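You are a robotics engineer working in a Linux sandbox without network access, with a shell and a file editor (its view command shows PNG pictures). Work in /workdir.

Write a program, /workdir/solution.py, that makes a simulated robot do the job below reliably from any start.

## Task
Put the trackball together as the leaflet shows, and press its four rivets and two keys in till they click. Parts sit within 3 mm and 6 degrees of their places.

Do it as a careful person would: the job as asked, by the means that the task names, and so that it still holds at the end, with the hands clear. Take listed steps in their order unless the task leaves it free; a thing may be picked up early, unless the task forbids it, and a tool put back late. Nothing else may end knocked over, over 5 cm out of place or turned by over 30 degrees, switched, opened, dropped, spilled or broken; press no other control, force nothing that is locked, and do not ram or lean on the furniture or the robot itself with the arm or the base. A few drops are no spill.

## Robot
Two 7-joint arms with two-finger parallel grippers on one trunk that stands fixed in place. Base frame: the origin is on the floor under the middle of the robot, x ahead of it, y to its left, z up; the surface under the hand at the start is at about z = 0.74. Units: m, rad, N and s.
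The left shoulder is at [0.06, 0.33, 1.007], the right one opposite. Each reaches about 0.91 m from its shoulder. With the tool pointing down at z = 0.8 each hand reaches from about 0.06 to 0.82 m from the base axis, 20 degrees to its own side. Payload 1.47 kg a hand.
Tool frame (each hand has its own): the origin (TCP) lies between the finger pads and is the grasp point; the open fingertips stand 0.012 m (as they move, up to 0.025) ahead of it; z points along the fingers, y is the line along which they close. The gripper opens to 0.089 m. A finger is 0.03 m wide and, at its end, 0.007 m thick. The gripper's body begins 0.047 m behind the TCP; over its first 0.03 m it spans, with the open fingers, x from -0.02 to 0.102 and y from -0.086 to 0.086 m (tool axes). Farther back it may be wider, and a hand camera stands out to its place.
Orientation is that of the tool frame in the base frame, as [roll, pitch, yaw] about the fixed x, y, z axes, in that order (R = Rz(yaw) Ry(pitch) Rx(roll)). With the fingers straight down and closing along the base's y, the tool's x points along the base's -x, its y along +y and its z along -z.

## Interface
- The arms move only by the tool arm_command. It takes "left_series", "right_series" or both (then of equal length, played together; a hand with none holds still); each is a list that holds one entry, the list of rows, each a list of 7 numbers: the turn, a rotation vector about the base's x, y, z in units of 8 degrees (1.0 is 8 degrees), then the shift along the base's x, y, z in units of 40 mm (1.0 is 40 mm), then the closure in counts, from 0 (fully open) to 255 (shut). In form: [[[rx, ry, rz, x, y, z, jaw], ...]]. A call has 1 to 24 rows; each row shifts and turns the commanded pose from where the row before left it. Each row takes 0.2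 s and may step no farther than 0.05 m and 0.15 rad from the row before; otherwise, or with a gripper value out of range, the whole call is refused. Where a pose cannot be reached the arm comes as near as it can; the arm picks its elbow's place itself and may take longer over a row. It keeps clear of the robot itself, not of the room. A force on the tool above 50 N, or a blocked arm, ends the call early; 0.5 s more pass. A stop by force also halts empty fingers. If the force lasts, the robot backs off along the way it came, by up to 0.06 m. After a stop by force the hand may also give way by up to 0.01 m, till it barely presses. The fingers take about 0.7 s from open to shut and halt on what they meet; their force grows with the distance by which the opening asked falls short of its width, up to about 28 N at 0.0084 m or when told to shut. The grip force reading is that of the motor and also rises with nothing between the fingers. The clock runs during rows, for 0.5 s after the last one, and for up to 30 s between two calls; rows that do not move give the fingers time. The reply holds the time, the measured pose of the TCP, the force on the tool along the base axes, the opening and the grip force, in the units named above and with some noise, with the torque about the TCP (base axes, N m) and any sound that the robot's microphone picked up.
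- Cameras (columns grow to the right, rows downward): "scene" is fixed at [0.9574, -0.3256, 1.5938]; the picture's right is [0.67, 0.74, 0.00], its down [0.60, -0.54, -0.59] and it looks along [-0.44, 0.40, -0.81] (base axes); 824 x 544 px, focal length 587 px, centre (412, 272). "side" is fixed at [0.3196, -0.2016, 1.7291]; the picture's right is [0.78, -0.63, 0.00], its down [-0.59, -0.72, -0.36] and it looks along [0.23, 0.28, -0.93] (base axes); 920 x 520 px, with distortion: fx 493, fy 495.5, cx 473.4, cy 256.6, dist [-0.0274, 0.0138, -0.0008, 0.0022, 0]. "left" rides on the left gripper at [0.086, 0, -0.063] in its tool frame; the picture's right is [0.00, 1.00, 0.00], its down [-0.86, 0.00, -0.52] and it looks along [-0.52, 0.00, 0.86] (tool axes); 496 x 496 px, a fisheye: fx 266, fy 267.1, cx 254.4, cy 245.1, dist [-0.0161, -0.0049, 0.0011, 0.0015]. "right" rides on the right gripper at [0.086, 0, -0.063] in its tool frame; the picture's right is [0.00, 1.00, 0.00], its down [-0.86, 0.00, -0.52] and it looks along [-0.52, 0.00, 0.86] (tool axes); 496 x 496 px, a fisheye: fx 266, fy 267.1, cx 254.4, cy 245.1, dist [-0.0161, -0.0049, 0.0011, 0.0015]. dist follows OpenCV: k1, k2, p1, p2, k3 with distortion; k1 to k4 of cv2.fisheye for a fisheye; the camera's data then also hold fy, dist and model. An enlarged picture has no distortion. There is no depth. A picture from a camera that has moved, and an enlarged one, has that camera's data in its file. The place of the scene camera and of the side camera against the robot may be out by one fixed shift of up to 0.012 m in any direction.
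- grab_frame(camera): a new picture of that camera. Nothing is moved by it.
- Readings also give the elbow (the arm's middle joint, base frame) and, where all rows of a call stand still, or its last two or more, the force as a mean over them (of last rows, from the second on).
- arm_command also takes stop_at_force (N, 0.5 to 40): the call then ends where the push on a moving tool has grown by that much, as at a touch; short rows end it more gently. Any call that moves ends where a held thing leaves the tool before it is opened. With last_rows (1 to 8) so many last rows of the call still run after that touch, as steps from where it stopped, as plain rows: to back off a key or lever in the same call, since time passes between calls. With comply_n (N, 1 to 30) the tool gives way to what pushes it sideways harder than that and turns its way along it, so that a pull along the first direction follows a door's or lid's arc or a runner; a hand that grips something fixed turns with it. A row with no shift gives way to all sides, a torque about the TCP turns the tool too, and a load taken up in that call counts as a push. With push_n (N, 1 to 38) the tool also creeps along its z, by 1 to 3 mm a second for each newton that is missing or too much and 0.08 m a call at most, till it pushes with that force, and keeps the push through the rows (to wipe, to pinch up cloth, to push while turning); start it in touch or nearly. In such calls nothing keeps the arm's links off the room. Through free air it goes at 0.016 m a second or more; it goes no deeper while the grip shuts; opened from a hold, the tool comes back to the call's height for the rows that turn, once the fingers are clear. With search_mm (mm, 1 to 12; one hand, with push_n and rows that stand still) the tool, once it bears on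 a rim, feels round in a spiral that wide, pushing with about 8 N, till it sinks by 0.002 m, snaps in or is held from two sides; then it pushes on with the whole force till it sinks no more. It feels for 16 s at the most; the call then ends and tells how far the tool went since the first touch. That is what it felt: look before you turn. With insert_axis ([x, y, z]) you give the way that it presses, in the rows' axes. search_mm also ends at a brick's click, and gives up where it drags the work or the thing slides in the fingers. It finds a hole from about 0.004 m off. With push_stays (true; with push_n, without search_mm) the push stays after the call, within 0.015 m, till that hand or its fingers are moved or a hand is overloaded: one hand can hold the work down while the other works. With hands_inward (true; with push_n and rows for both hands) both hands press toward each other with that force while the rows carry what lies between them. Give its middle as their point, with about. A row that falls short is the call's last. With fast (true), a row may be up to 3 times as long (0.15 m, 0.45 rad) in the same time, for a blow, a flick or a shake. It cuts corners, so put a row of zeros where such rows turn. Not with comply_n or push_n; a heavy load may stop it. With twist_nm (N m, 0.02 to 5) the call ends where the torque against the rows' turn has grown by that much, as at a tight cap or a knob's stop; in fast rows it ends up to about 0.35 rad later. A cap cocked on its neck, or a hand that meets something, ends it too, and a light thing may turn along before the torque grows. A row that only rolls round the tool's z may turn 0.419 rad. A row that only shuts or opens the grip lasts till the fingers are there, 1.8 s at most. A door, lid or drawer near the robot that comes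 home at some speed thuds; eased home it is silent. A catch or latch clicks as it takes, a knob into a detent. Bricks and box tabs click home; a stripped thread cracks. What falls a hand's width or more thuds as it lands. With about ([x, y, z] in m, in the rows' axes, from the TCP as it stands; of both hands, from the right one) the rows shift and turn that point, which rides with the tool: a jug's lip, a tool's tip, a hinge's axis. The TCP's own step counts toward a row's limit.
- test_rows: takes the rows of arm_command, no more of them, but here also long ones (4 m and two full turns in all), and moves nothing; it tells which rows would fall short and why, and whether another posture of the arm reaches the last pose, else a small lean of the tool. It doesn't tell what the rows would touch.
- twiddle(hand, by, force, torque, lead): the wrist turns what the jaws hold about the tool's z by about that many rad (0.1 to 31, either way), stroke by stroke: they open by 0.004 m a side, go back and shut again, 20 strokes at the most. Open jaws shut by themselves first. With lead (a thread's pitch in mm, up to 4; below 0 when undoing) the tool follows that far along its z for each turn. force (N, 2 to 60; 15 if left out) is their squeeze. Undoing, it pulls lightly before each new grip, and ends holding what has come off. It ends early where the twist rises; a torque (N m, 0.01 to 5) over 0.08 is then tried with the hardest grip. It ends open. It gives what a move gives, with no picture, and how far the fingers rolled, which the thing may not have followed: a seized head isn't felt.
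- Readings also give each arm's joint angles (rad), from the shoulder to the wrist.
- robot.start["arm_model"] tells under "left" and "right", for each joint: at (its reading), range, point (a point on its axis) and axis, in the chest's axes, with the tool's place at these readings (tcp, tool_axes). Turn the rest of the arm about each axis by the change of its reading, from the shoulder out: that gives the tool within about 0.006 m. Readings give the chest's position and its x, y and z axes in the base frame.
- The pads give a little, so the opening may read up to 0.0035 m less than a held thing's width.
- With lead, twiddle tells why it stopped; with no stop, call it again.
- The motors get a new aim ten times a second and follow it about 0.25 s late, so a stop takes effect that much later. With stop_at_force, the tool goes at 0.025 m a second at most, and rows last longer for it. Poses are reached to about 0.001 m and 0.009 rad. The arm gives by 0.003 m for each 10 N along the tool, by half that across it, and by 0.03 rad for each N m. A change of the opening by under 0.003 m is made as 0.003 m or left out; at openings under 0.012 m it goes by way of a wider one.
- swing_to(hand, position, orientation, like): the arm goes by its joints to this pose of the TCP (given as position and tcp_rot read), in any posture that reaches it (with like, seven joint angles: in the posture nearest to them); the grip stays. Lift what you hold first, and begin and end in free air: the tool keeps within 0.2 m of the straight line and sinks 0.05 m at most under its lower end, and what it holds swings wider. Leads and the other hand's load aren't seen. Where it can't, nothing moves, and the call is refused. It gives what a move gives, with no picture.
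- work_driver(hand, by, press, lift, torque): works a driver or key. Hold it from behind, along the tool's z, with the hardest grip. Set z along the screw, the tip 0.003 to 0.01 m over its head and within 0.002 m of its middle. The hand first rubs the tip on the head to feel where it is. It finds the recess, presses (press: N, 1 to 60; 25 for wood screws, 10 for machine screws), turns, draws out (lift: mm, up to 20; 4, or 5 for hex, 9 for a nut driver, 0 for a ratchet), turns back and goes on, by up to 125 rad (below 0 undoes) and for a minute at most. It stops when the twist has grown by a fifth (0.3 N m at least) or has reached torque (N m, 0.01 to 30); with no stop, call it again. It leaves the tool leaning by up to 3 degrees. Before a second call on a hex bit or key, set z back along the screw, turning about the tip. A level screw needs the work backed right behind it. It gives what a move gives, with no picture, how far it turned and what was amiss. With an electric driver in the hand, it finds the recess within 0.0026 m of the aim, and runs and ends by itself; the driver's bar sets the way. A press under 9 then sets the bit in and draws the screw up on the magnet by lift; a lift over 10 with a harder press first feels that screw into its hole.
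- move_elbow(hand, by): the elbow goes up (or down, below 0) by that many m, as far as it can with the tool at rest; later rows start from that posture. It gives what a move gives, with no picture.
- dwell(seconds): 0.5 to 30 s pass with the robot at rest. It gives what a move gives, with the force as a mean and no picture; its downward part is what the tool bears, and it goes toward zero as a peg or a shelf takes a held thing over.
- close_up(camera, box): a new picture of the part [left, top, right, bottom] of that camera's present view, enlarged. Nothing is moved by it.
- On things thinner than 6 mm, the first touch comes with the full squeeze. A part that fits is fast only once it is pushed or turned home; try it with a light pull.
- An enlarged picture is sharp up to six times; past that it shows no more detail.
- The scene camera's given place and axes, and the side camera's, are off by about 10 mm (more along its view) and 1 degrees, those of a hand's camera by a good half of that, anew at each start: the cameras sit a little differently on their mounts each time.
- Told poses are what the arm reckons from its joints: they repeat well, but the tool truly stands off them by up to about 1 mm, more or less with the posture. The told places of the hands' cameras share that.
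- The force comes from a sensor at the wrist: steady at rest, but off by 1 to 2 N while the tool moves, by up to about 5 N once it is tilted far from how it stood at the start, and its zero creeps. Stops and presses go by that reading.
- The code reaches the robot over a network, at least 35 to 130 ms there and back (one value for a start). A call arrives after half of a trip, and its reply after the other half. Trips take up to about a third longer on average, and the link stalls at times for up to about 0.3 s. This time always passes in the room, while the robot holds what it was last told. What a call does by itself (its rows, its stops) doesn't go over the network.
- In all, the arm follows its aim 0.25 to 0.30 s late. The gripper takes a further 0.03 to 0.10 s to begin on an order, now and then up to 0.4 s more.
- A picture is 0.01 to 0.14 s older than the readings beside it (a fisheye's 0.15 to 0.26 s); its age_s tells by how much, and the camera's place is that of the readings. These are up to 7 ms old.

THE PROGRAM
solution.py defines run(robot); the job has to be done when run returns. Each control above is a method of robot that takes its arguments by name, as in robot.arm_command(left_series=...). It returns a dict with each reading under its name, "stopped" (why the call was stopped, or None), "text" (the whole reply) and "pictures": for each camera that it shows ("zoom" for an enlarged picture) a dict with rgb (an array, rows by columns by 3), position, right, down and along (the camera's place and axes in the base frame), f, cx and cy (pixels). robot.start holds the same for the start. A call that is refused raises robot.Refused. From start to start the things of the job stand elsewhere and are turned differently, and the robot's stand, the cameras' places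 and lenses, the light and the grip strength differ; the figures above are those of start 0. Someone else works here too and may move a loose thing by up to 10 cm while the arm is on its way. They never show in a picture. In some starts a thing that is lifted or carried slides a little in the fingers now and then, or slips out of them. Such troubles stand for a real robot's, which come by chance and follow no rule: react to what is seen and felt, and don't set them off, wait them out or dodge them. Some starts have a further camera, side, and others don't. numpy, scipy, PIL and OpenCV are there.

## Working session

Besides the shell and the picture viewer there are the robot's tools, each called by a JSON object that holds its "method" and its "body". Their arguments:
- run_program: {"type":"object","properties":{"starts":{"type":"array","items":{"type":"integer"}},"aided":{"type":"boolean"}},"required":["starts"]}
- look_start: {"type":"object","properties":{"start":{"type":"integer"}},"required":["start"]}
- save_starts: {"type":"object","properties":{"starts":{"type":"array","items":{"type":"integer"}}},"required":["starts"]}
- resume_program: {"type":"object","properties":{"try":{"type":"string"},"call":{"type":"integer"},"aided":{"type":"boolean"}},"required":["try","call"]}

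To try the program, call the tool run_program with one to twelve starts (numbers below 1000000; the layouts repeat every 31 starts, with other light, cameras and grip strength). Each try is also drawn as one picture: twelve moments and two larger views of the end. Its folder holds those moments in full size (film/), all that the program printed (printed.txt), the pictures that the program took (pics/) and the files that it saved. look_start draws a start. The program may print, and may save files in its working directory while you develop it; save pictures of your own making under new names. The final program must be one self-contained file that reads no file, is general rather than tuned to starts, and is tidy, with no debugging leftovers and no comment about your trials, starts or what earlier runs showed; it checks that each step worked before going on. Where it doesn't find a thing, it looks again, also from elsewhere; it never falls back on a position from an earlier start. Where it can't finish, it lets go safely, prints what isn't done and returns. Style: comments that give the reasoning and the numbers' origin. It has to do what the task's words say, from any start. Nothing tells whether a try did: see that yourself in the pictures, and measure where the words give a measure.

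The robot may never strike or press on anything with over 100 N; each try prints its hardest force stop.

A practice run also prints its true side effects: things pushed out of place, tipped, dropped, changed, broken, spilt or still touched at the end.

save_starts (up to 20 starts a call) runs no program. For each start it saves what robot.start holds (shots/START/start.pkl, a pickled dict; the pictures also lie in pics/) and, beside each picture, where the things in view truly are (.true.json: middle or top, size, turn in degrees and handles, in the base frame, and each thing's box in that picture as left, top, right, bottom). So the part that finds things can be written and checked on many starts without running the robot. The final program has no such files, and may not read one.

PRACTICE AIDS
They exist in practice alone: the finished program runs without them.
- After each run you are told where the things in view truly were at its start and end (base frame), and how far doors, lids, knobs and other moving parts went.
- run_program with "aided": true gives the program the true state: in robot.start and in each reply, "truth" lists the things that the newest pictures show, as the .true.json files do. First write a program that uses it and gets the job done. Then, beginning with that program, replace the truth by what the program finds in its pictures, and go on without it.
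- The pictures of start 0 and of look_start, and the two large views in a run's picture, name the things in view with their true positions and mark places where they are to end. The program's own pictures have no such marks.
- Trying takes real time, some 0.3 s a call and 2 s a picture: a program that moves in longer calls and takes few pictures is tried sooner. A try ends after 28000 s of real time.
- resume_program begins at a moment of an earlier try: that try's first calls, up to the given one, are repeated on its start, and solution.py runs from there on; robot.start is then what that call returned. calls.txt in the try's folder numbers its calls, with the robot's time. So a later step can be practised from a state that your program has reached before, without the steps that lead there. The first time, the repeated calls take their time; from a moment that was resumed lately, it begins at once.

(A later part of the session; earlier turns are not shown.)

```bash
cd /workdir && wc -l src/*.py && cat src/d_arm.py src/k_cell.py
```

```text
   121 src/a_geom.py
   145 src/b_solid.py
   123 src/c_kit.py
    69 src/d_arm.py
   205 src/e_sight.py
   167 src/f_hand.py
   235 src/g_find.py
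   380 src/h_plan.py
   208 src/k_cell.py
   207 src/m_work.py
   246 src/n_job.py
    20 src/p_run.py
  2126 total


# ----------------------------------------------------------------------------------------------
# An arm's kinematics, from the model that the robot tells.
# ----------------------------------------------------------------------------------------------

class Arm:
    MIDDLE = np.array([0, 0.3, 0, 1.6, 0, 1.2, 0])        # elbow up, tool down in front of the shoulder

    def __init__(self, start, side):
        model = start["arm_model"][side]
        chest = pose(1000 * np.array(start["chest position"]), np.array(start["chest axes"]).T)
        self.at, self.limits = np.array(model["at"]), np.array(model["range"])
        self.points = apply(chest, 1000 * np.array(model["point"]))
        self.axes = unit(np.array(model["axis"]) @ chest[:3, :3].T)
        self.tool = chest @ pose(1000 * np.array(model["tcp"]), np.array(model["tool_axes"]).T)
        self.crosses = [np.cross(np.eye(3), a) for a in self.axes]
        self.shoulder = self.points[1]
        self.span = norm(self.points[3] - self.shoulder) + norm(self.points[4] - self.points[3])
        wrist = apply(inv(self.tool), self.points[4])
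        self.wrist_back, self.wrist_aside = -wrist[2], norm(wrist[:2])

    def forward(self, q):
        """For rows of joint angles: the tool's poses, and the joints' places and axes."""
        R, t, points, axes = np.tile(np.eye(3), (len(q), 1, 1)), np.zeros((len(q), 3)), [], []
        for j, K in enumerate(self.crosses):
            points.append(R @ self.points[j] + t)
            axes.append(R @ self.axes[j])
            a = (q[:, j] - self.at[j])[:, None, None]
            R = R @ (np.eye(3) + np.sin(a) * K + (1 - np.cos(a)) * (K @ K))
            t = points[-1] - R @ self.points[j]
        T = np.tile(np.eye(4), (len(q), 1, 1))
        T[:, :3, :3], T[:, :3, 3] = R, t
        return T @ self.tool, np.stack(points, 1), np.stack(axes, 1)

    def solve(self, T, q, rounds=50):
        """Damped least squares from each row of q. The spare freedom keeps the arm's two roll joints
        small, so the elbow stays up. Returns the angles and whether they reach T."""
        for k in range(rounds):
            now, points, axes = self.forward(q)
            error = np.c_[(T[..., :3, 3] - now[:, :3, 3]) / 300,
                          Rotation.from_matrix(T[..., :3, :3] @ now[:, :3, :3].transpose(0, 2, 1)).as_rotvec()]
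            J = np.concatenate([np.cross(axes, now[:, None, :3, 3] - points) / 300, axes], 2)
            pull = -q * [0, 0, 0.2, 0, 0.1, 0, 0] * (k < rounds - 20)
            wish = error - np.einsum("nji,nj->ni", J, pull)
            step = pull + (J @ np.linalg.solve(J.transpose(0, 2, 1) @ J + 1e-3 * np.eye(6), wish[..., None]))[..., 0]
            q = q + step * np.minimum(1, 0.3 / np.maximum(np.abs(step).max(1, keepdims=True), 1e-9))
            q = np.clip(q, self.limits[:, 0] + 0.06, self.limits[:, 1] - 0.06)
        return q, norm(error, axis=1) < 2e-3

    def off_stops(self, q):
        """The least angle (rad) between any of the joints and its stop."""
        return np.minimum(q - self.limits[:, 0], self.limits[:, 1] - q).min()

    def postures(self, T, now):
        """The sound postures that reach T, the nearest to the present one first."""
        seeds = np.tile(self.MIDDLE, (6, 1))
        seeds[:, 6] = np.linspace(-2.6, 2.6, 6)
        q, reached = self.solve(T, np.vstack([now, seeds]))
        q = q[reached & (np.abs(q[:, 2]) < 1.6) & (np.abs(q[:, 4]) < 2.2)]
        return q[np.argsort(np.abs(q - now).max(1) + 3 * np.abs(q[:, 2]) + np.abs(q[:, 4]))]

    def spare_reach(self, T):
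        """How much farther (mm) the arm could stretch at these tool poses. The wrist's middle lies
        beside the tool's axis, and the last joint can turn it toward the shoulder."""
        back = T[..., :3, 3] - self.wrist_back * T[..., :3, 2] - self.shoulder
        along = (back * T[..., :3, 2]).sum(-1)
        aside = np.sqrt(np.maximum((back * back).sum(-1) - along ** 2, 0))
        return self.span - np.hypot(along, aside - self.wrist_aside)


# ----------------------------------------------------------------------------------------------
# The cell: both hands, what is known to lie where, and the ways to get about and look.
# ----------------------------------------------------------------------------------------------

TABLE_MIDDLE, TABLE_HALF = np.array([-15.0, 0, 5]), (260, 500)      # where loose parts may lie
PARKED = np.array([-0.25, -0.8, 0, 2.46, 0, 1.49, -2.36])           # drawn in at its own side, the camera inward
DETOURS = ((-0.1, 0, 2.0, 0, 1.2), (0.25, 0, 1.25, 0, 1.3))         # the second to sixth joints: drawn in; held high


def housing_in(view, centre, reach, yaws):
    """How well and where a camera that is not yet calibrated shows the housing, its middle within `reach` of the
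    centre. Such a camera misjudges distance by up to 15 mm, and the other hand's may err the other way."""
    poses = np.array([shift(z=centre[2] - 18 + z) @ turn(Z, yaw) for z in range(-24, 25, 12) for yaw in yaws])
    fits = [fit(HOUSING, T, [view], (6, 5, 4, 3, 2, 1.5, 1, 0.7, 0.7))
            for T in search(HOUSING, poses, [view], centre, reach, 1.5, tinted=False)[0][:5]]
    return max(((support(HOUSING, T, view, 0.5)[0], T) for T in fits), key=lambda result: result[0])


class Cell:
    def __init__(self, robot):
        readings = dict(robot.start)
        self.hands = [Hand(robot, side, readings) for side in ("left", "right")]
        for hand, other in zip(self.hands, self.hands[::-1]):
            hand.neighbour = arm_balls(other, PARKED[None], OPENINGS[-1])[0]
        self.things, self.parked = [], []
        self.searches = 0                         # each new search looks from somewhat elsewhere

    def parts(self, name):
        return [thing for thing in self.things if thing.kind is KINDS[name]]

    def loose(self):
        return [thing for thing in self.things if thing.kind and thing.seat is None]

    def others(self, part):
        return [thing for thing in self.things if thing is not part]

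    def way_to(self, hand, end):
        """The postures by which the arm gets to the posture `end` with its berth kept: directly if it can,
        else over one or two that are drawn in or held high. Failing that, the way with the most room."""
        start, things = hand.joints, self.others(hand.load)
        stops = [start, end] + [np.r_[swivel, shape, spin] for swivel in (0, 0.5, max(start[0], end[0]))
                                for shape in DETOURS for spin in (start[6], end[6])]

        @functools.cache
        def room(a, b):
            return np.min(arm_room(hand, np.linspace(stops[a], stops[b], 25), things, hand.gap), 0)

        def legs(way):
            return (room(a, b).min() for a, b in itertools.pairwise(way))

        berth = min(BERTH, room(0, 1)[0], room(0, 1)[-1])
        ways = sorted(([0, *via, 1] for count in range(3) for via in itertools.permutations(range(2, len(stops)), count)),
                      key=lambda way: sum(1 + norm(stops[a] - stops[b]) for a, b in itertools.pairwise(way)))
        clear = (way for way in ways if all(least >= berth for least in legs(way)))
        return [stops[k] for k in (next(clear, None) or max(ways, key=lambda way: min(legs(way))))[1:]]

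    def low_way(self, hand, T, posture):
        """Poses that carry a part in a straight line to over T, turning as the joints would on their way to
        the posture, and no higher than leaves room; None if the arm cannot follow such a line."""
        tips = apply(np.array([hand.tool, T]), 25 * Z[None])[:, 0]
        count = int(max(norm(np.diff(tips[:, :2], axis=0)) / 20, np.abs(posture - hand.joints).sum() / 0.15)) + 2
        q = np.linspace(hand.joints, posture, count)
        path = hand.base @ hand.arm.forward(q)[0]
        path[-1] = T
        path[:, :3, 3] = np.linspace(*tips, count) * (1, 1, 0) - 25 * path[:, :3, 2]
        heights, apart = np.full(count, LOW_Z), np.abs(np.arange(count)[:, None] - np.arange(count))
        heights[0] = max(LOW_Z, tips[0, 2])
        while heights.max() < CRUISE_Z:
            heights = (heights - 12 * np.maximum(apart - 1, 0)).max(1)
            way = path + heights[:, None, None] * (shift(z=1) - np.eye(4))
            q, reached = hand.arm.solve(inv(hand.base) @ way, q, 30)
            arm, body = arm_room(hand, q, self.others(hand.load), hand.gap)
            cramped = ~reached | (arm < BERTH) | (body < BERTH / 2) | (hand.spare_reach(way) < 5)
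            if not cramped.any():
                return (way, q) if np.abs(np.diff(q, axis=0)).max() < 0.4 and hand.arm.off_stops(q) > 0.1 else None
            heights[cramped] += 8
        return None

    def fly(self, hand, T, posture):
        """Straight up to cruising height, then by the joints to T, with the other hand out of the way."""
        for other in self.hands:
            if other is not hand:
                self.park(other)
        self.parked = [other for other in self.hands if other is not hand]
        self.travel(hand, T, posture)

    def travel(self, hand, T, posture):
        if self.things and raised(hand.tool)[2, 3] > hand.tool[2, 3] + 5:
            hand.move(raised(hand.tool))
        for stop in self.way_to(hand, posture)[:-1]:
            hand.swing(stop)
        hand.swing(posture, T)

    def park(self, hand):
        if hand not in self.parked:
            self.travel(hand, None, PARKED)
            self.parked.append(hand)

    def view_from(self, hand, eye, aim, heading, points, tile):
        """A view of the points with the camera at the eye, or as near to it as the arm reaches."""
        toward = unit(apply(hand.base, hand.arm.shoulder * (1, 0.6, 1)) - eye) * (1, 1, 0)
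        for back, aside in itertools.product(range(0, 400, 25), (0, 25)):
            T = viewpoint(eye + back * toward, aim, heading + aside)
            postures = hand.postures(T)[:1] if hand.spare_reach(T) > 15 else []
            if len(postures) and np.min(arm_room(hand, postures, self.things, hand.gap)) > BERTH:
                self.fly(hand, T, postures[0])
                hand.settle(0.8)
                return hand.look(points, tile)
        raise Trouble(f"the {hand.side} camera cannot be brought to look there")

    def find_housing(self):
        """Sets up the kit's frame. Until then that is the base's, in which the board's top is at 750."""
        hand, right = self.hands
        # The right elbow may lean toward the wall, and would swing farther out if it were not set upright first.
        seed = np.r_[right.joints[:6], 0][None]
        right.swing(np.r_[right.arm.solve(right.arm.forward(seed)[0], seed)[0][0, :6], right.joints[6]])
        for x, y in ((640, 0), (640, 200), (640, -200), (480, 0)):
            view = self.view_from(hand, np.array([x - 170, y / 2 + 80, 1140]), (x, y, 750), 215, square((x, y, 750), 200), 0.95)
            quality, T = housing_in(view, np.array([x, y, 768.0]), 170, range(0, 360, 4))
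            if quality > 0.55:
                for hand in self.hands:
                    hand.base = inv(shift(z=T[2, 3]) @ level(T))
                self.things = [Thing(solid, np.eye(4)) for solid in (HOUSING, BOARD, FIXTURES)]
                return
        raise Trouble("the housing was not found")

    def variation(self):
        """By how many mm a panorama's viewpoints, or degrees those round a place, are moved aside this time."""
        return (0, 45, -45, 22, -22)[self.searches % 5]

    def panorama(self, hand):
        """Views of the hand's half of the table, the housing included, from four sides."""
        side, views = np.array([1, hand.sign, 1]), []
        area = side * [(x, y, 0) for x in (-235, 225) for y in (-90, 440)]
        for eye, aim, heading in (((-240, 170, 360), (-60, 170, 0), 155), ((-70, 380, 350), (-20, 150, 0), 80),
                                  ((60, 190, 390), (-20, 160, 0), 5), ((-60, -30, 350), (-20, 110, 0), -40)):
            eye = side * eye + self.variation() * unit(np.cross(side * aim - side * eye, Z))
            views.append(self.view_from(hand, eye, side * aim, hand.sign * heading, area, 0.75))
        return views

    def calibrate(self, hand, views):
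        """Finds how the hand's camera truly sits and where this arm has the housing, from the housing's
        look in the views, and corrects the views."""
        seen = []
        for view in views:
            quality, T = housing_in(view, 18 * Z, 70, range(-4, 5, 2))
            if quality > 0.55:
                seen.append((view.told, inv(view.T) @ T))
        if len(seen) < 3:
            raise Trouble(f"the {hand.side} camera could not be calibrated")

        def misfit(x):
            # A view places the housing to 0.3 mm and 0.002 rad; the board is level; the mount is off by some 6 mm
            # and 0.012 rad, and by more along its view.
            base, mount = nudge(hand.base, x[:6]), nudge(np.eye(4), x[6:])
            gaps = [gap_between(np.eye(4), base @ told @ mount @ housing) for told, housing in seen]
            return np.r_[np.ravel(gaps / np.repeat([0.3, 0.002], 3)), x[3:5] / 0.002, x[6:9] / (6, 6, 12), x[9:] / 0.012]

        x = least_squares(misfit, np.zeros(12), x_scale="jac").x
        before, hand.base, hand.mount = hand.base, nudge(hand.base, x[:6]), nudge(np.eye(4), x[6:])
        for view in views:
            view.T = hand.base @ view.told @ hand.mount
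            view.screens = [(solid, hand.base @ inv(before) @ T) for solid, T in view.screens]

    def survey(self):
        """Calibrates both hands and finds everything on the table."""
        if not self.things:
            self.find_housing()
        views = []
        for hand in self.hands:
            own = self.panorama(hand)
            self.calibrate(hand, own)
            hand.gain = np.median([balance(view) for view in own], 0)
            views += own
        self.things += find_tray(views) + find_leaflet(views)
        self.take_stock(views, TABLE_MIDDLE, TABLE_HALF)

    def take_stock(self, views, centre, half):
        """Forgets the loose parts within `half` of the centre that the views do not clearly show where
        they were, and looks there for all that are missing."""
        for part in self.loose():
            screens = screens_of(self.others(part))
            showing = [view for view in views if view.shows(square(part.middle, 8), screens).all()]
            if showing and (np.abs(part.middle - centre)[:2] < half).all():
                if match(part.solid, part.T, showing, screens) < max(0.8 * part.quality, SURE):
                    self.things.remove(part)
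        for kind in KINDS.values():
            if len(self.parts(kind.name)) < kind.count:
                self.things += find(kind, kind.count - len(self.parts(kind.name)), views, self.things, centre, half)

    def views_round(self, hand, place, half, headings):
        """Views of all within `half` mm of the place, from about 25 degrees off the vertical."""
        return [self.view_from(hand, place + half * turn(Z, heading)[:3, :3] @ (1, 0, 2.2), place, heading, square(place, half), 2)
                for heading in hand.sign * np.array(headings)]

    def look_round(self, place):
        """Takes stock within 130 mm of the place, which is farther than anyone else moves a part, and of
        the whole table if a part is still missing or doubtful."""
        place = np.clip(place, TABLE_MIDDLE - (*TABLE_HALF, 0), TABLE_MIDDLE + (*TABLE_HALF, 0))
        hand = min(self.hands, key=lambda hand: norm(apply(hand.base, hand.arm.shoulder) - place))
        self.take_stock(self.views_round(hand, place, 130, self.variation() + np.array([120, 35, -50, -140])), place, (130, 130))
        for part in self.loose():
            part.inspected |= np.abs(part.middle - place)[:2].max() < 130
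        if sum(thing.seat is not None or thing.quality > SURE for thing in self.things if thing.kind) < len(STEPS):
            self.take_stock([view for hand in self.hands for view in self.panorama(hand)], TABLE_MIDDLE, TABLE_HALF)
        self.searches += 1
```

```bash
cd /workdir && cat src/m_work.py
```

```text
# ----------------------------------------------------------------------------------------------
# The work: taking a part, laying it down another way, putting it in and pressing it home.
# ----------------------------------------------------------------------------------------------

GUARD_N, TOUCH_N = 6.0, 4.0                       # well above the 1 to 2 N by which a moving tool's reading errs
WEDGE_N = 12.0                                    # enough for a rivet's cone to bend the arm a millimetre aside
FINE = (2.5, 2, 1.5, 1, 0.7, 0.5)                 # how far (mm) a close fit looks for edges, round by round
EMPTY = 1.2                                       # the thinnest thing that is gripped is a wheel of 2 mm
PUSH_FITS = ("rivet", "key")
# How far over its seat a part meets the rim, and how far aside it may be and still pass it (mm).
MOUTHS = {"encoder": (4.1, 0.6), "idler": (4.1, 0.6), "sensor": (5.4, 0.5), "switch": (6.0, 0.5),
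          "ball": (5.0, 2.0), "cover": (30.0, 1.5), "rivet": (15.0, 1.1), "key": (13.0, 0.6)}
DABS = 30


def next_spot(sight, play, misses, rise):
    """Where to dab next, sideways from where the seat was seen, after the dabs that met its rim at `misses`.
    One camera places a seat to 0.45 mm across its line of sight and 0.8 mm along it, now and then far
    worse. A rim that is met higher than expected, by `rise`, was nearer along that line."""
    spots, along = 0.2 * np.array(list(itertools.product(range(-15, 16), repeat=2))), unit(sight[:2])
    off = (spots - 0.5 * rise * sight[:2] / min(sight[2], -0.5)) @ np.c_[along / 0.8, along[::-1] * (-1, 1) / 0.45]

    def passes(places):
        return np.exp(-(norm(np.array(places)[:, None] - spots, axis=2) / play) ** 4)

    chance = (1 + (off ** 2).sum(1) / 6) ** -4 * (1 - 0.9 * passes(misses)).prod(0)
    return spots[(passes(spots) @ chance).argmax()]


class Assembly(Cell):
    def feel_to(self, hand, T, force, speed=25):
        """Moves to T unless the tool meets something, and tells whether it got within 2 mm. A tilted
        tool's force reading errs by up to 5 N, so a stop counts only if the next move gets no farther."""
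        for _ in range(3):
            before = hand.tool[:3, 3]
            if not hand.move(T, speed=speed, stop_at_force=force)["stopped"] or norm(hand.tool[:3, 3] - T[:3, 3]) < 2:
                return True
            if norm(hand.tool[:3, 3] - before) < 2:
                break
        return False

    def lower(self, hand, T):
        """Down to T: quickly while the fingertips are over the tallest thing, the ball, then feeling its way."""
        over = raised(T, 115 if hand.load else 80)
        if T[2, 3] < over[2, 3] < hand.tool[2, 3] and hand.move(over)["stopped"]:
            raise Trouble("the hand was stopped on its way down")
        if not self.feel_to(hand, T, GUARD_N):
            raise Trouble("the hand met something on its way down")

    def take(self, part, hold):
        """Looks at the part from close by, and picks it up if it still lies there."""
        hand, back = hold.hand, hold.tool @ shift(z=-BACK_OFF)
        self.fly(hand, raised(back), hold.posture)
        hand.set_opening(opening_for(part, hold))
        self.lower(hand, back)
        hand.settle()
        view, screens = hand.look(apply(part.T, part.solid.hull), 1.0), screens_of(self.others(part))
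        # One view cannot tell how far off the part is, so it is kept at its height.
        T = fit(part.solid, part.T, [view], FINE[:5], screens, (part.T, firmness((0.6, 0.6, 0.12), 1.5)))
        off = norm(apply(T, part.solid.hull) - apply(part.T, part.solid.hull), axis=1).max()
        if off > 3.5 or match(part.solid, T, [view], screens) < (max(0.7 * part.quality, PLAUSIBLE) if part.inspected else GOOD):
            self.things.remove(part)
            raise Trouble(f"the {part.kind.name} is not where it was")
        aim = T @ inv(part.T) @ hold.tool
        self.lower(hand, aim)
        hand.set_opening(0)
        hand.load, hand.grip, hand.width = part, hold.grip @ inv(aim) @ hand.tool, hold.width
        self.check_load(hand)
        hand.move(shift(z=20) @ hand.tool, speed=50)
        hand.move(raised(hand.tool))
        self.check_load(hand)

    def check_load(self, hand, roughly=False):
        """The opening may read 3.5 mm under the width of what is held."""
        if hand.gap < EMPTY or not (roughly or hand.width - 4 < hand.gap < hand.width + 3):
            raise Trouble(f"the {hand.load.kind.name} is not rightly in the fingers")

    def measure_grip(self, hand, view):
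        """Finds the part between the pads. These square it up, but it may have slid or swivelled on them,
        and a key may also have rolled on the thin edges of its flange."""
        solid, tool, expected = hand.load.solid, hand.tool, hand.held
        axes, pivot = np.kron(np.eye(2), tool[:3, :3]), tool @ shift(z=tip_of(hand.gap) - 4)
        aside, edge = unit(np.cross(tool[:3, 1], expected[:3, 3] - view.eye)), np.cross(Y, hand.grip[2, :3])
        turns = [turn(Y, swivel) for swivel in (0, -6, 6, -13, 13)]
        turns += [turn(unit(edge), roll) for roll in (-4, 4, -8, 8) if solid is KEY]
        results, shown = [], len(view.visible_outline(solid, expected, ())[0])
        for slide, turned in itertools.product((0, -3, 3, -6, 6, -9, 9), turns):
            T = pose(slide * aside) @ pivot @ turned @ inv(pivot) @ expected
            T = fit(solid, T, [view], FINE, (), (T, axes @ firmness(0.25 + abs(slide) / 3, (0.5, 2, 0.5)) @ axes.T))
            # Mostly it has not moved at all; and a pose that hides much of it is cheaply matched.
            moved = gap_between(expected, T)
            doubt = 0.012 * norm(moved[:3]) + 0.006 * np.degrees(norm(moved[3:]))
            results.append((match(solid, T, [view], ()) * min(len(view.visible_outline(solid, T, ())[0]) / (0.85 * shown + 1), 1), doubt, T))
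        quality, _, T = max(results, key=lambda result: result[0] - result[1])
        if quality < PLAUSIBLE:
            raise Trouble(f"the {hand.load.kind.name} cannot be made out in the fingers")
        hand.grip = inv(T) @ tool

    def bearer(self):
        """What the next parts go into: the housing, or its cover once that is on."""
        return next((cover for cover in self.parts("cover") if cover.seat is not None), self.things[0])

    def register(self, view, screens=()):
        """The shift that brings the bearer to where this view shows it. It cancels what the arm and its
        camera are off by in this posture."""
        base = self.bearer()
        screens = solids(thing for thing in self.others(base) if thing.kind and thing is not self.load()) + list(screens)
        # One view cannot tell how far off it is. That is left to the arm, which errs half as much in height.
        depth = np.r_[unit((apply(base.T, 30 * Z) - view.eye) * (1, 1, 4)), 0, 0, 0]
        weight = firmness(1.5, (0.05, 0.05, 0.5)) + firmness(0.25, 1)[0, 0] * np.outer(depth, depth)
        return fit(base.solid, base.T, [view], (3.5,) + FINE, screens, (base.T, weight)) @ inv(base.T)

    def load(self):
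        return self.hands[0].load or self.hands[1].load

    def let_go(self, hand, away):
        """Opens the jaws just enough, and draws back by the step `away`."""
        hand.set_opening(max(hand.width, hand.gap) + PLAY)
        hand.load = None
        hand.move(pose(away) @ hand.tool, speed=40)

    def lay_down(self, hold):
        """Lets the part go once it, or a finger, touches down."""
        hand, part = hold.hand, hold.hand.load
        self.fly(hand, raised(hold.tool), hold.posture)
        self.check_load(hand, roughly=True)
        self.lower(hand, shift(z=20) @ hold.tool)
        self.feel_to(hand, shift(z=-0.7) @ hold.tool, TOUCH_N, speed=15)
        self.check_load(hand, roughly=True)
        self.let_go(hand, -30 * hand.tool[:3, 2])
        part.T = hold.pose

    def put_in(self, hold, seat):
        """Sets the held part into its seat. It is let go only once it is down; else it is lifted and aimed anew."""
        hand, part, over_seat = hold.hand, hold.hand.load, False
        for _ in range(3):
            if not over_seat:
                self.fly(hand, raised(hold.tool), hold.posture)
            drop = hold.pose[2, 3] - seat[2, 3]
            self.lower(hand, shift(z=HOVER - drop) @ hold.tool)
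            self.check_load(hand)
            hand.settle()
            around = apply(hand.held, part.solid.hull)[:, None] + 8 * spread(12)
            view = hand.look(np.vstack([*around, square(seat[:3, 3], 30)]), 1.0)
            self.measure_grip(hand, view)
            tool = hold.pose @ hand.grip
            over_seat = hold.room.clearance(tool[None], np.array([hand.width + PLAY]))[0] > 0 and hand.spare_reach(tool) > 3
            home = self.register(view, [(part.solid, hand.held)]) @ shift(z=-drop) @ tool
            if over_seat and self.feel_in(hand, home, drop, unit(seat[:3, 3] - view.eye)):
                self.let_go(hand, 20 * Z)
                part.T = seat
                return
            if not over_seat:
                grips = Grips([(hand.grip, hand.width, 0)])
                holds = choose(grips, seat_site([hand], hold.room, grips, part.kind, seat))
                if not holds:
                    break
                hold = holds[0]
        raise Trouble(f"the {part.kind.name} would not go in as it was held")

    def feel_in(self, hand, home, drop, sight):
        """Dabs the part down till it passes its seat's rim, lowers the tool to `drop` over its pose `home`,
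        and tells whether that worked. A seat's play is no more than the arm's scatter of half a millimetre.
        The part is lifted between dabs, because sliding it on the rim would drag the light board along."""
        def offset():
            return hand.tool[:3, 3] - home[:3, 3]

        mouth, play = MOUTHS[hand.load.kind.name]
        rims, misses, scatter, aim, rise = [mouth], [], [np.zeros(2)], np.zeros(2), 0.0
        hand.move(shift(z=mouth + 3) @ home, speed=25, stop_at_force=GUARD_N)
        while len(misses) < DABS and offset()[2] < mouth + 6:
            top, rim, floor = mouth + max(rise, 0) + 3, mouth + rise, drop + rise - 0.7
            hand.move(*(shift(*place) @ home for place in ((*offset()[:2], top), (*aim, top), (*aim, rim - 2.5))),
                      speed=12, stop_at_force=TOUCH_N)
            deep = (mouth + drop) / 2 + rise
            for force, least in ((TOUCH_N, floor), (WEDGE_N, deep)):
                if least < offset()[2] < rim - 1.4:
                    hand.move(shift(z=floor - offset()[2]) @ hand.tool, speed=12, stop_at_force=force)
            self.check_load(hand)
            if offset()[2] < deep:
                return True
            rims, misses, scatter = rims + [offset()[2]], misses + [offset()[:2]], scatter + [offset()[:2] - aim]
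            rise = np.clip(np.median(rims) - mouth, -3, 3)
            aim = next_spot(sight, play, misses, rise) - np.mean(scatter, 0)
        hand.move(shift(z=HOVER - offset()[2]) @ hand.tool, speed=40)
        return False

    def press(self, part, force):
        """Presses a rivet or key straight down with the shut fingertips, and returns what was heard."""
        top = pose(apply(part.T, part.solid.hull[:, 2].max() * Z))
        # A leaning tool presses with the edge of its tips.
        grips = Grips([(turn(Y, 180 + pitch) @ shift(15 * np.sign(pitch), 0, -tip_of(0.0)), 0.0, abs(pitch) / 10)
                       for pitch in range(-50, 51, 10)])
        holds = choose(grips, Site(self.hands, Room(self.others(part), top[:3, 3]), grips, top @ np.array(SPINS), False))
        if not holds:
            raise Trouble(f"the {part.kind.name} cannot be reached to press it")
        hand, tool = holds[0].hand, holds[0].tool
        self.fly(hand, raised(tool), holds[0].posture)
        hand.set_opening(0)
        self.lower(hand, shift(z=6) @ tool)
        hand.sounds.clear()
        # A stretched arm gives by up to 0.7 mm for each newton; the stroke is long enough to end by its force.
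        hand.move(shift(z=-3 - 0.7 * force) @ tool, speed=8, stop_at_force=force)
        hand.move(shift(z=25) @ hand.tool, speed=40)
        return list(hand.sounds)
```

```bash
cd /workdir && cat src/n_job.py src/p_run.py
```

```text
# ----------------------------------------------------------------------------------------------
# The job: the leaflet's steps in their order, each checked, and tried again if it did not work.
# ----------------------------------------------------------------------------------------------

TRIES = 12                                        # moves toward one step, before the job is given up
LIMITS = (11, 20, np.inf)                         # what a hold may cost; 11 is about half a millimetre of room
PRESSES_N = (22, 30, 38)                          # push fits take 6 to 30 N; the gentlest press comes first
# All rivets go in before the first is pressed, so that the cover can still shift to line up its holes.
TASKS = [(verb, step) for name in dict(STEPS) for verb in ("put in", "press")[:1 + (name in PUSH_FITS)]
         for step in range(len(STEPS)) if STEPS[step][0] == name]


def off_seat(part, seat):
    """How far the part is from its seat: sideways and upward (mm), and in degrees."""
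    step = part.T[:3, 3] - seat[:3, 3]
    if len(part.kind.twins) <= 2:
        return norm(step[:2]), step[2], min(np.degrees(norm(gap_between(part.T @ twin, seat)[3:])) for twin in part.kind.twins)
    axis = 2 if part.solid is RIVET else 0
    return norm(step[:2]), step[2], angle((part.T @ part.kind.twins)[:, :3, axis], seat[:3, axis]).min()


def sits(part, seat):
    """Whether the part is in its seat by well under the 3 mm and 6 degrees that are allowed. The tilt of
    a small part is not seen that well, but its height gives it away. The cover gets down only round
    the posts. A rivet or key that is yet to be pressed stands proud, and may lean in its hole."""
    aside, up, turned = off_seat(part, seat)
    if part.kind.name in PUSH_FITS:
        return aside < 2.5 and -2 < up < 5 and turned < 10
    return (abs(up) < 1.8 and aside < (8 if part.solid is COVER else 2.2)
            and turned < {BALL: 180, SWITCH: 8}.get(part.solid, 4.5))


def on_housing(thing):
    return np.abs(thing.middle[:2]).max() < 75


class Job(Assembly):
    def __init__(self, robot):
        super().__init__(robot)
        self.placed, self.pressed = {}, set()     # the parts that sit, by their steps; the steps pressed home
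        self.heard = {}                           # by steps, the sounds since the part was put in
        self.last_pick = None
        self.failed = {name: [] for name in KINDS}          # the holds that parts were taken with in vain
        self.focus = np.zeros(3)                  # where the work is, and so where to look if it goes wrong

    def left_to_do(self):
        return [(verb, step) for verb, step in TASKS if step not in (self.pressed if verb == "press" else self.placed)]

    def seat(self, step):
        """Rivets and keys go into the cover as it lies, within its play on the posts."""
        name, seat = STEPS[step]
        return level((self.bearer() if name in PUSH_FITS else self.things[0]).T) @ seat

    def grips_for(self, name):
        """The kind's grips, those like one that has failed made dearer."""
        grips = copy.copy(grips_of(name))
        for failed in self.failed[name]:
            grips.cost = grips.cost + 1.5 * np.exp(-norm((grips.T - failed.grip)[:, :3] * (1, 1, 1, 0.1), axis=(1, 2)))
        return grips

    def source(self, part, grips, slant=SLANTS[0]):
        return lying_site(self.hands, Room(self.others(part), part.middle), grips, part, slant, self.failed[part.kind.name])

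    def slanted(self, part, grips):
        """The part's site at the slant that allows the best hold."""
        return min((self.source(part, grips, slant) for slant in SLANTS[1:]),
                   key=lambda site: min((hold.cost for hold in choose(grips, site) or ()), default=np.inf))

    def pick(self, part, hold):
        self.last_pick, self.focus = (part, hold), part.middle
        self.take(part, hold)

    def shift_part(self, part, holds):
        self.pick(part, holds[0])
        self.lay_down(holds[1])

    def place(self, step, tried):
        """One move toward the step: it puts a part in, or lays it down better, or clears another away."""
        name, seat = STEPS[step][0], self.seat(step)
        loose = [part for part in self.parts(name) if part.seat is None]
        for part in loose:
            if part.quality > SURE and sits(part, seat):
                part.seat, self.placed[step] = seat, part
                return
        if self.clear_away(sorted((thing for thing in self.loose() if on_housing(thing) and thing not in loose),
                                  key=lambda thing: -thing.middle[2])):
            return
        if not loose:
            raise Trouble(f"no {name} is to be seen")
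        grips, options = self.grips_for(name), []
        for part in loose:
            if not options or norm(part.middle[:2]) < 130 or norm(options[-1][0].middle[:2]) < 130:
                goal = seat_site(self.hands, Room(self.others(part), seat[:3, 3]), grips, part.kind, seat)
            options.append((part, self.source(part, grips), goal))
        # A poor hold is used only if laying the part down anew does not help.
        for limit in LIMITS if tried < TRIES / 2 else LIMITS[-1:]:
            grips.limit = limit
            if self.put_directly(step, grips, options) or self.turn_over(grips, options):
                return
            if limit > LIMITS[0] and self.turn_over(grips, ((part, self.slanted(part, grips), goal) for part, _, goal in options)):
                return
        self.make_room(loose[0])

    def put_directly(self, step, grips, options):
        """Puts in the handiest of the parts, if there is a grip that serves both where it lies and in the seat."""
        plans = [(part, holds) for part, *sites in options for holds in [choose(grips, *sites)] if holds]
        if not plans:
            return False
        # A part that lies in the housing or on the cover is in the way of the others.
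        part, (here, there) = min(plans, key=lambda plan: plan[1][0].cost + plan[1][1].cost - 20 * on_housing(plan[0]))
        self.pick(part, here)
        there.hand.sounds.clear()
        self.put_in(there, self.seat(step))
        part.seat, self.placed[step] = self.seat(step), part
        self.heard[step] = list(there.hand.sounds)
        self.audit(there.hand)
        return True

    def turn_over(self, grips, options):
        """Lays the first of the parts that allows it down so that it can then be taken for its seat."""
        for part, source, goal in options:
            holds = choose(grips, source) and choose(grips, goal) and plan_rest(self.hands, grips, part, self.others(part), source, goal)
            if holds:
                self.shift_part(part, holds)
                return True
        return False

    def make_room(self, stuck):
        """Clears a neighbour away from a part that cannot be gripped; if there is none, the part was misjudged."""
        apart = {thing: norm(thing.middle - stuck.middle) - thing.kind.size for thing in self.loose() if thing is not stuck}
        if not self.clear_away(sorted((thing for thing in apart if apart[thing] < 90), key=apart.get)):
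            self.focus = stuck.middle
            self.things.remove(stuck)
            raise Trouble(f"the {stuck.kind.name} cannot be gripped where it seems to lie")

    def clear_away(self, parts):
        """Lays the first of the parts that can be gripped down elsewhere, and tells whether there was one."""
        for part in parts:
            grips = self.grips_for(part.kind.name)
            holds = plan_rest(self.hands, grips, part, self.others(part), self.source(part, grips), None)
            if holds:
                self.shift_part(part, holds)
                return True
        return False

    def follow(self, views):
        """Finds the bearer anew and returns how it has moved: the board may slide, and the cover has play."""
        base, (housing, *board) = self.bearer(), self.things[:3]
        before = level(base.T)
        base.T = fit(base.solid, base.T, views, (5, 4, 3) + FINE[:4], screens_of(self.others(base)))
        housing.T = level(housing.T)
        # The views of one hand alone are out by up to 1.6 mm, which is no reason to doubt the board's place.
        if norm(apply(housing.T, HOUSING.hull) - apply(board[0].T, HOUSING.hull), axis=1).max() > 3:
            for thing in board:
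                thing.T = housing.T
        return level(base.T) @ inv(before)

    def confirm(self, step, views):
        """Whether the views show the step's part in its seat, rather than lying some other way there."""
        part, seat = self.placed[step], self.seat(step)
        screens = screens_of(self.others(part))
        part.T = fit(part.solid, part.T, views, (3,) + FINE[:5], screens, (part.T, firmness(2, 4)))
        part.quality = match(part.solid, part.T, views, screens)
        if part.quality < GOOD:
            quality, T = examine(part.kind, seat[:3, 3], views, self.others(part))
            if quality > part.quality + 0.05:
                part.quality, part.T = quality, part.kind.squared(T)
        return part.quality > SURE and sits(part, seat)

    def audit(self, hand):
        """Looks at the housing from three sides, and checks that all that has been put in, as far as it
        shows, sits in its place. What does not counts as loose again, and so does the ball over it."""
        self.focus = np.zeros(3)
        views = self.views_round(hand, 30 * Z, 95, (135, 35, -75))
        moved, base = self.follow(views), self.bearer()
        for view in views:
            view.T = inv(self.register(view)) @ view.T
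        borne = [step for step, part in self.placed.items() if (part.kind.name in PUSH_FITS) == (base.solid is COVER)]
        for step in borne:
            self.placed[step].T = moved @ self.placed[step].T
        # The cover is judged till the first rivet shows that it is on rightly.
        wrong = [step for step in borne or [max(self.placed)] if not self.confirm(step, views)]
        if wrong:
            names = ", ".join(STEPS[step][0] for step in wrong)
            for step in [step for step in self.placed if step in wrong or step > min(wrong) and STEPS[step][0] == "ball"]:
                self.placed.pop(step).seat = None
                self.pressed.discard(step)
            raise Trouble(f"not in its place: {names}")

    def press_home(self, step, tried):
        part = self.placed[step]
        if tried:
            self.audit(self.hands[tried % 2])
        self.heard[step] = self.heard.get(step, []) + self.press(part, PRESSES_N[min(tried, len(PRESSES_N) - 1)])
        if not any(word in sound for sound in self.heard[step] for word in ("snap", "click")):
            raise Trouble(f"the {part.kind.name} did not click")
        self.pressed.add(step)

    def free_hands(self):
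        """Puts what a hand still holds back where it was taken from, or failing that on the board as it
        is held. Fingers that hold something are never opened high up."""
        for hand in [hand for hand in self.hands if hand.load]:
            self.things, hold = self.others(hand.load), self.last_pick[1]
            if hand.gap > EMPTY and norm(hand.tool[:3, 3] - hold.tool[:3, 3]) > 10:
                with contextlib.suppress(Trouble):
                    self.lay_down(hold)
                if hand.load and hand.gap > EMPTY:
                    over = raised(pose(next(free_spots(hand.load, self.things)), hand.tool[:3, :3]))
                    hand.move(raised(hand.tool), over)
                    self.feel_to(hand, raised(hand.tool, TABLE_Z), TOUCH_N)
                    if hand.held[2, 3] > 90:
                        raise Trouble(f"the {hand.load.kind.name} cannot be put down")
            self.focus = apply(hand.tool, 20 * Z)
            if hand.load:
                self.let_go(hand, 20 * Z)

    def recover(self):
        if self.last_pick:
            self.failed[self.last_pick[0].kind.name].append(self.last_pick[1])
        self.free_hands()
        self.look_round(self.focus)

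    def assemble(self):
        """A part that cannot be put in ends the job; one that sits but gives no click does not hold up the rest."""
        tries, amiss = dict.fromkeys(TASKS, 0), False
        while True:
            tasks = [task for task in self.left_to_do() if task[0] != "press" or tries[task] <= len(PRESSES_N)]
            if not tasks or tries[tasks[0]] == TRIES:
                return
            verb, step = task = tasks[0]
            tries[task] += 1
            try:
                if amiss:
                    self.recover()
                amiss, self.last_pick = False, None
                if verb == "press":
                    self.press_home(step, tries[task] - 1)
                else:
                    self.place(step, tries[task] - 1)
                if len(tasks) == 1:
                    self.audit(self.hands[0])
            except Trouble as trouble:
                print(f"Step {step + 1}, {verb} the {STEPS[step][0]}: {trouble}.")
                amiss = True


def run(robot):
    job = Job(robot)
    while job.searches < 3:
        try:
            job.survey()
        except Trouble as trouble:
            print(f"Looking over the table: {trouble}.")
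            job.searches += 1
        else:
            job.assemble()
            break
    with contextlib.suppress(Trouble):
        job.free_hands()
    for hand in job.hands:
        with contextlib.suppress(Trouble):
            job.park(hand)
    left = [f"{verb} the {STEPS[step][0]} (step {step + 1})" for verb, step in job.left_to_do()]
    print(f"Not done: {'; '.join(left)}." if left else "The trackball is together, and its rivets and keys have clicked.")
```

```bash
cd /workdir && cat src/f_hand.py
```

```text
# ----------------------------------------------------------------------------------------------
# A hand: its readings, moves and camera, all in the kit's frame.
# ----------------------------------------------------------------------------------------------

class Trouble(Exception):
    """A step that did not work."""


class Refusal(Trouble):
    """A call that the robot did not take; nothing has moved."""


# The opening (mm) that the fingers take at a closure, as measured with nothing between them.
CLOSURES = [255, 245, 235, 225, 215, 200, 175, 150, 100, 50, 0]
OPENINGS = [0.0, 3.9, 7.6, 10.9, 14.0, 19.0, 28.0, 36.7, 54.0, 72.0, 88.8]
CAMERA = np.array([86.0, 0.0, -63.0])


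def camera_pose(picture):
    axes = np.c_[picture["right"], picture["down"], picture["along"]]
    return pose(1000 * np.array(picture["position"]), Rotation.from_matrix(axes).as_matrix())


def viewpoint(eye, aim, heading, off=15):
    """The tool's pose that puts its camera at `eye`, on the side `heading` (degrees about z), and
    sees `aim` at `off` degrees from the tool's z. The fingers begin to hide things at about 43."""
    sight = unit(np.array(aim, float) - eye)
    y = unit(np.cross(sight, turn(Z, heading)[:3, 0]))
    R = np.c_[np.cross(y, sight), y, sight] @ turn(Y, off)[:3, :3]
    return pose(eye - R @ CAMERA, R)


class Hand:
    def __init__(self, robot, side, readings):
        self.robot, self.side, self.readings = robot, side, readings
        self.sign = 1 if side == "left" else -1
        self.arm = Arm(robot.start, side)
        self.base = np.eye(4)                     # the robot's base in the kit's frame, as this arm reckons it
        self.mount = np.eye(4)                    # the true camera in the frame of the told one
        self.gain = np.ones(3, np.float32)
        self.closure = 0
        self.load, self.grip, self.width = None, None, 0    # the part held, the tool in its frame, its width
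        self.neighbour = None                     # balls round the other arm when that is parked
        self.sounds = []                          # what was heard during this hand's calls
        self.lens = robot.start["pictures"][side]
        self.told_camera = inv(self.tool) @ camera_pose(self.lens)

    @property
    def tool(self):
        R = Rotation.from_euler("xyz", self.readings[self.side + "_tcp_rot"]).as_matrix()
        return self.base @ pose(1000 * np.array(self.readings[self.side + "_position"]), R)

    @property
    def held(self):
        """The pose of the part in the fingers."""
        return self.tool @ inv(self.grip)

    @property
    def joints(self):
        return np.array(self.readings[self.side + "_joint angles"])

    @property
    def gap(self):
        return 1000 * self.readings[self.side + "_finger_gap"]

    def call(self, control, **arguments):
        try:
            reply = getattr(self.robot, control)(**arguments)
        except self.robot.Refused as refusal:
            raise Refusal(f"the {self.side} hand's {control} was refused: {refusal}")
        self.readings.update({name: value for name, value in reply.items() if name != "pictures"})
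        self.sounds += [reply["heard"]] if reply.get("heard") else []
        return reply

    def postures(self, T):
        return self.arm.postures(inv(self.base) @ T, self.joints)

    def spare_reach(self, T):
        return self.arm.spare_reach(inv(self.base) @ T)

    def swing(self, posture, T=None, splits=4):
        """By the joints to the posture, and there to the pose T. A way that is refused, as a long one
        with a load often is, is gone in halves, and a short one by rows."""
        goal = self.arm.forward(posture[None])[0][0] if T is None else inv(self.base) @ T
        try:
            reply = self.call("swing_to", hand=self.side, position=(goal[:3, 3] / 1000).tolist(), like=posture.tolist(),
                              orientation=Rotation.from_matrix(goal[:3, :3]).as_euler("xyz").tolist())
        except Refusal:
            if splits:
                self.swing((self.joints + posture) / 2, None, splits - 1)
                return self.swing(posture, T, splits - 1)
            reply = self.move(self.base @ goal)
        if reply["stopped"] or norm((self.tool - self.base @ goal)[:3, 3]) > 20:
            raise Trouble(f"the {self.side} arm did not get there ({reply['stopped'] or 'it fell short'})")

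    def rows(self, path, speed):
        """Rows that lead from where the tool is through the poses of the path at `speed` mm/s."""
        rows, R = [], self.base[:3, :3].T
        for A, B in zip([self.tool] + path, path):
            step = gap_between(A, B)
            count = int(max(norm(step[:3]) / (0.2 * speed), norm(step[3:]) / 0.12)) + 1
            rows += [(np.r_[np.degrees(R @ step[3:]) / 8, R @ step[:3] / 40] / count).tolist() + [self.closure]] * count
        return rows

    def play(self, rows, **options):
        for k in range(0, len(rows), 24):
            reply = self.call("arm_command", **{self.side + "_series": [rows[k:k + 24]]}, **options)
            if reply["stopped"]:
                break
        return reply

    def move(self, *path, speed=120, **options):
        return self.play(self.rows(list(path), speed), **options)

    def set_opening(self, opening):
        self.closure = int(round(np.interp(opening, OPENINGS, CLOSURES)))
        return self.play([[0] * 6 + [self.closure]])

    def settle(self, seconds=0.5):
        """A picture is up to 0.26 s older than the pose told with it, so the arm must have come to rest."""
        self.call("dwell", seconds=seconds)

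    def enlarge(self, low, high):
        """A close-up of the part low..high of the image plane at distance 1. It spans its box's
        corners with the fisheye's bend taken out, so the box is inscribed in these corners."""
        corners = np.array([low, (low[0], high[1]), (high[0], low[1]), high])
        aside = norm(corners, axis=1, keepdims=True) + 1e-9
        bearing = np.arctan(aside)
        bent = bearing * (1 + np.polyval(np.r_[self.lens["dist"][::-1], 0], bearing ** 2))
        u = corners / aside * bent * self.lens["f"] + [self.lens["cx"], self.lens["cy"]]
        frame = np.r_[np.floor([u[:2, 0].max(), u[::2, 1].max()]), np.ceil([u[2:, 0].min(), u[1::2, 1].min()])]
        frame = np.clip(frame, 0, len(self.lens["rgb"])).astype(int).tolist()
        return self.call("close_up", camera=self.side, box=frame)["pictures"]["zoom"]

    def look(self, points, tile=2.0):
        """A view that takes in the points, pieced together from close-ups `tile` wide at most. One
        0.3 wide is enlarged six times, the most that is sharp."""
        local = apply(inv(self.tool @ self.told_camera @ self.mount), points)
        flat = np.clip(local[:, :2] / np.maximum(local[:, 2:], 1), -0.95, 0.95)
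        counts = np.ceil(np.ptp(flat, axis=0) / tile + 1e-6).astype(int)
        width = max((np.ptp(flat, axis=0) / counts).max(), 0.3)
        low = np.clip((flat.min(0) + flat.max(0) - counts * width) / 2, -1, 1 - counts * width)
        size = len(self.lens["rgb"])
        f, rgb = size / width, np.zeros((*(counts[::-1] * size), 3), np.float32)
        for cell in np.ndindex(*counts):
            piece = self.enlarge(low + width * (np.array(cell) - 0.02), low + width * (np.array(cell) + 1.02))
            scale = piece["f"] / f
            origin = np.array([piece["cx"], piece["cy"]]) - 0.5 + piece["f"] * low + scale / 2
            layer = cv2.warpAffine(np.dstack([piece["rgb"], np.ones((size, size))]).astype(np.float32),
                                   np.c_[scale * np.eye(2), origin], rgb.shape[1::-1], None,
                                   cv2.INTER_CUBIC | cv2.WARP_INVERSE_MAP)
            # Each close-up is exposed anew; where it overlaps the ones before, it is matched to them.
            inside = np.abs(layer[..., 3] - 1) < 0.01
            shared = inside & rgb.any(2)
            exposure = rgb[shared].mean() / layer[shared, :3].mean() if shared.any() else 1.0
            own = np.zeros_like(inside)
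            own[cell[1] * size:, cell[0] * size:][:size, :size] = True
            fill = inside & (own | ~shared)
            rgb[fill] = exposure * layer[fill, :3]
        rgb = np.clip(rgb + 0.5, 0, 255).astype(np.uint8)
        told = camera_pose(piece)
        view = View({"rgb": rgb, "f": f, "cx": -f * low[0], "cy": -f * low[1]}, self.base @ told @ self.mount,
                    self.gain, [(gripper(round(self.gap * 2) / 2), self.tool)])
        view.told = told
        return view
```

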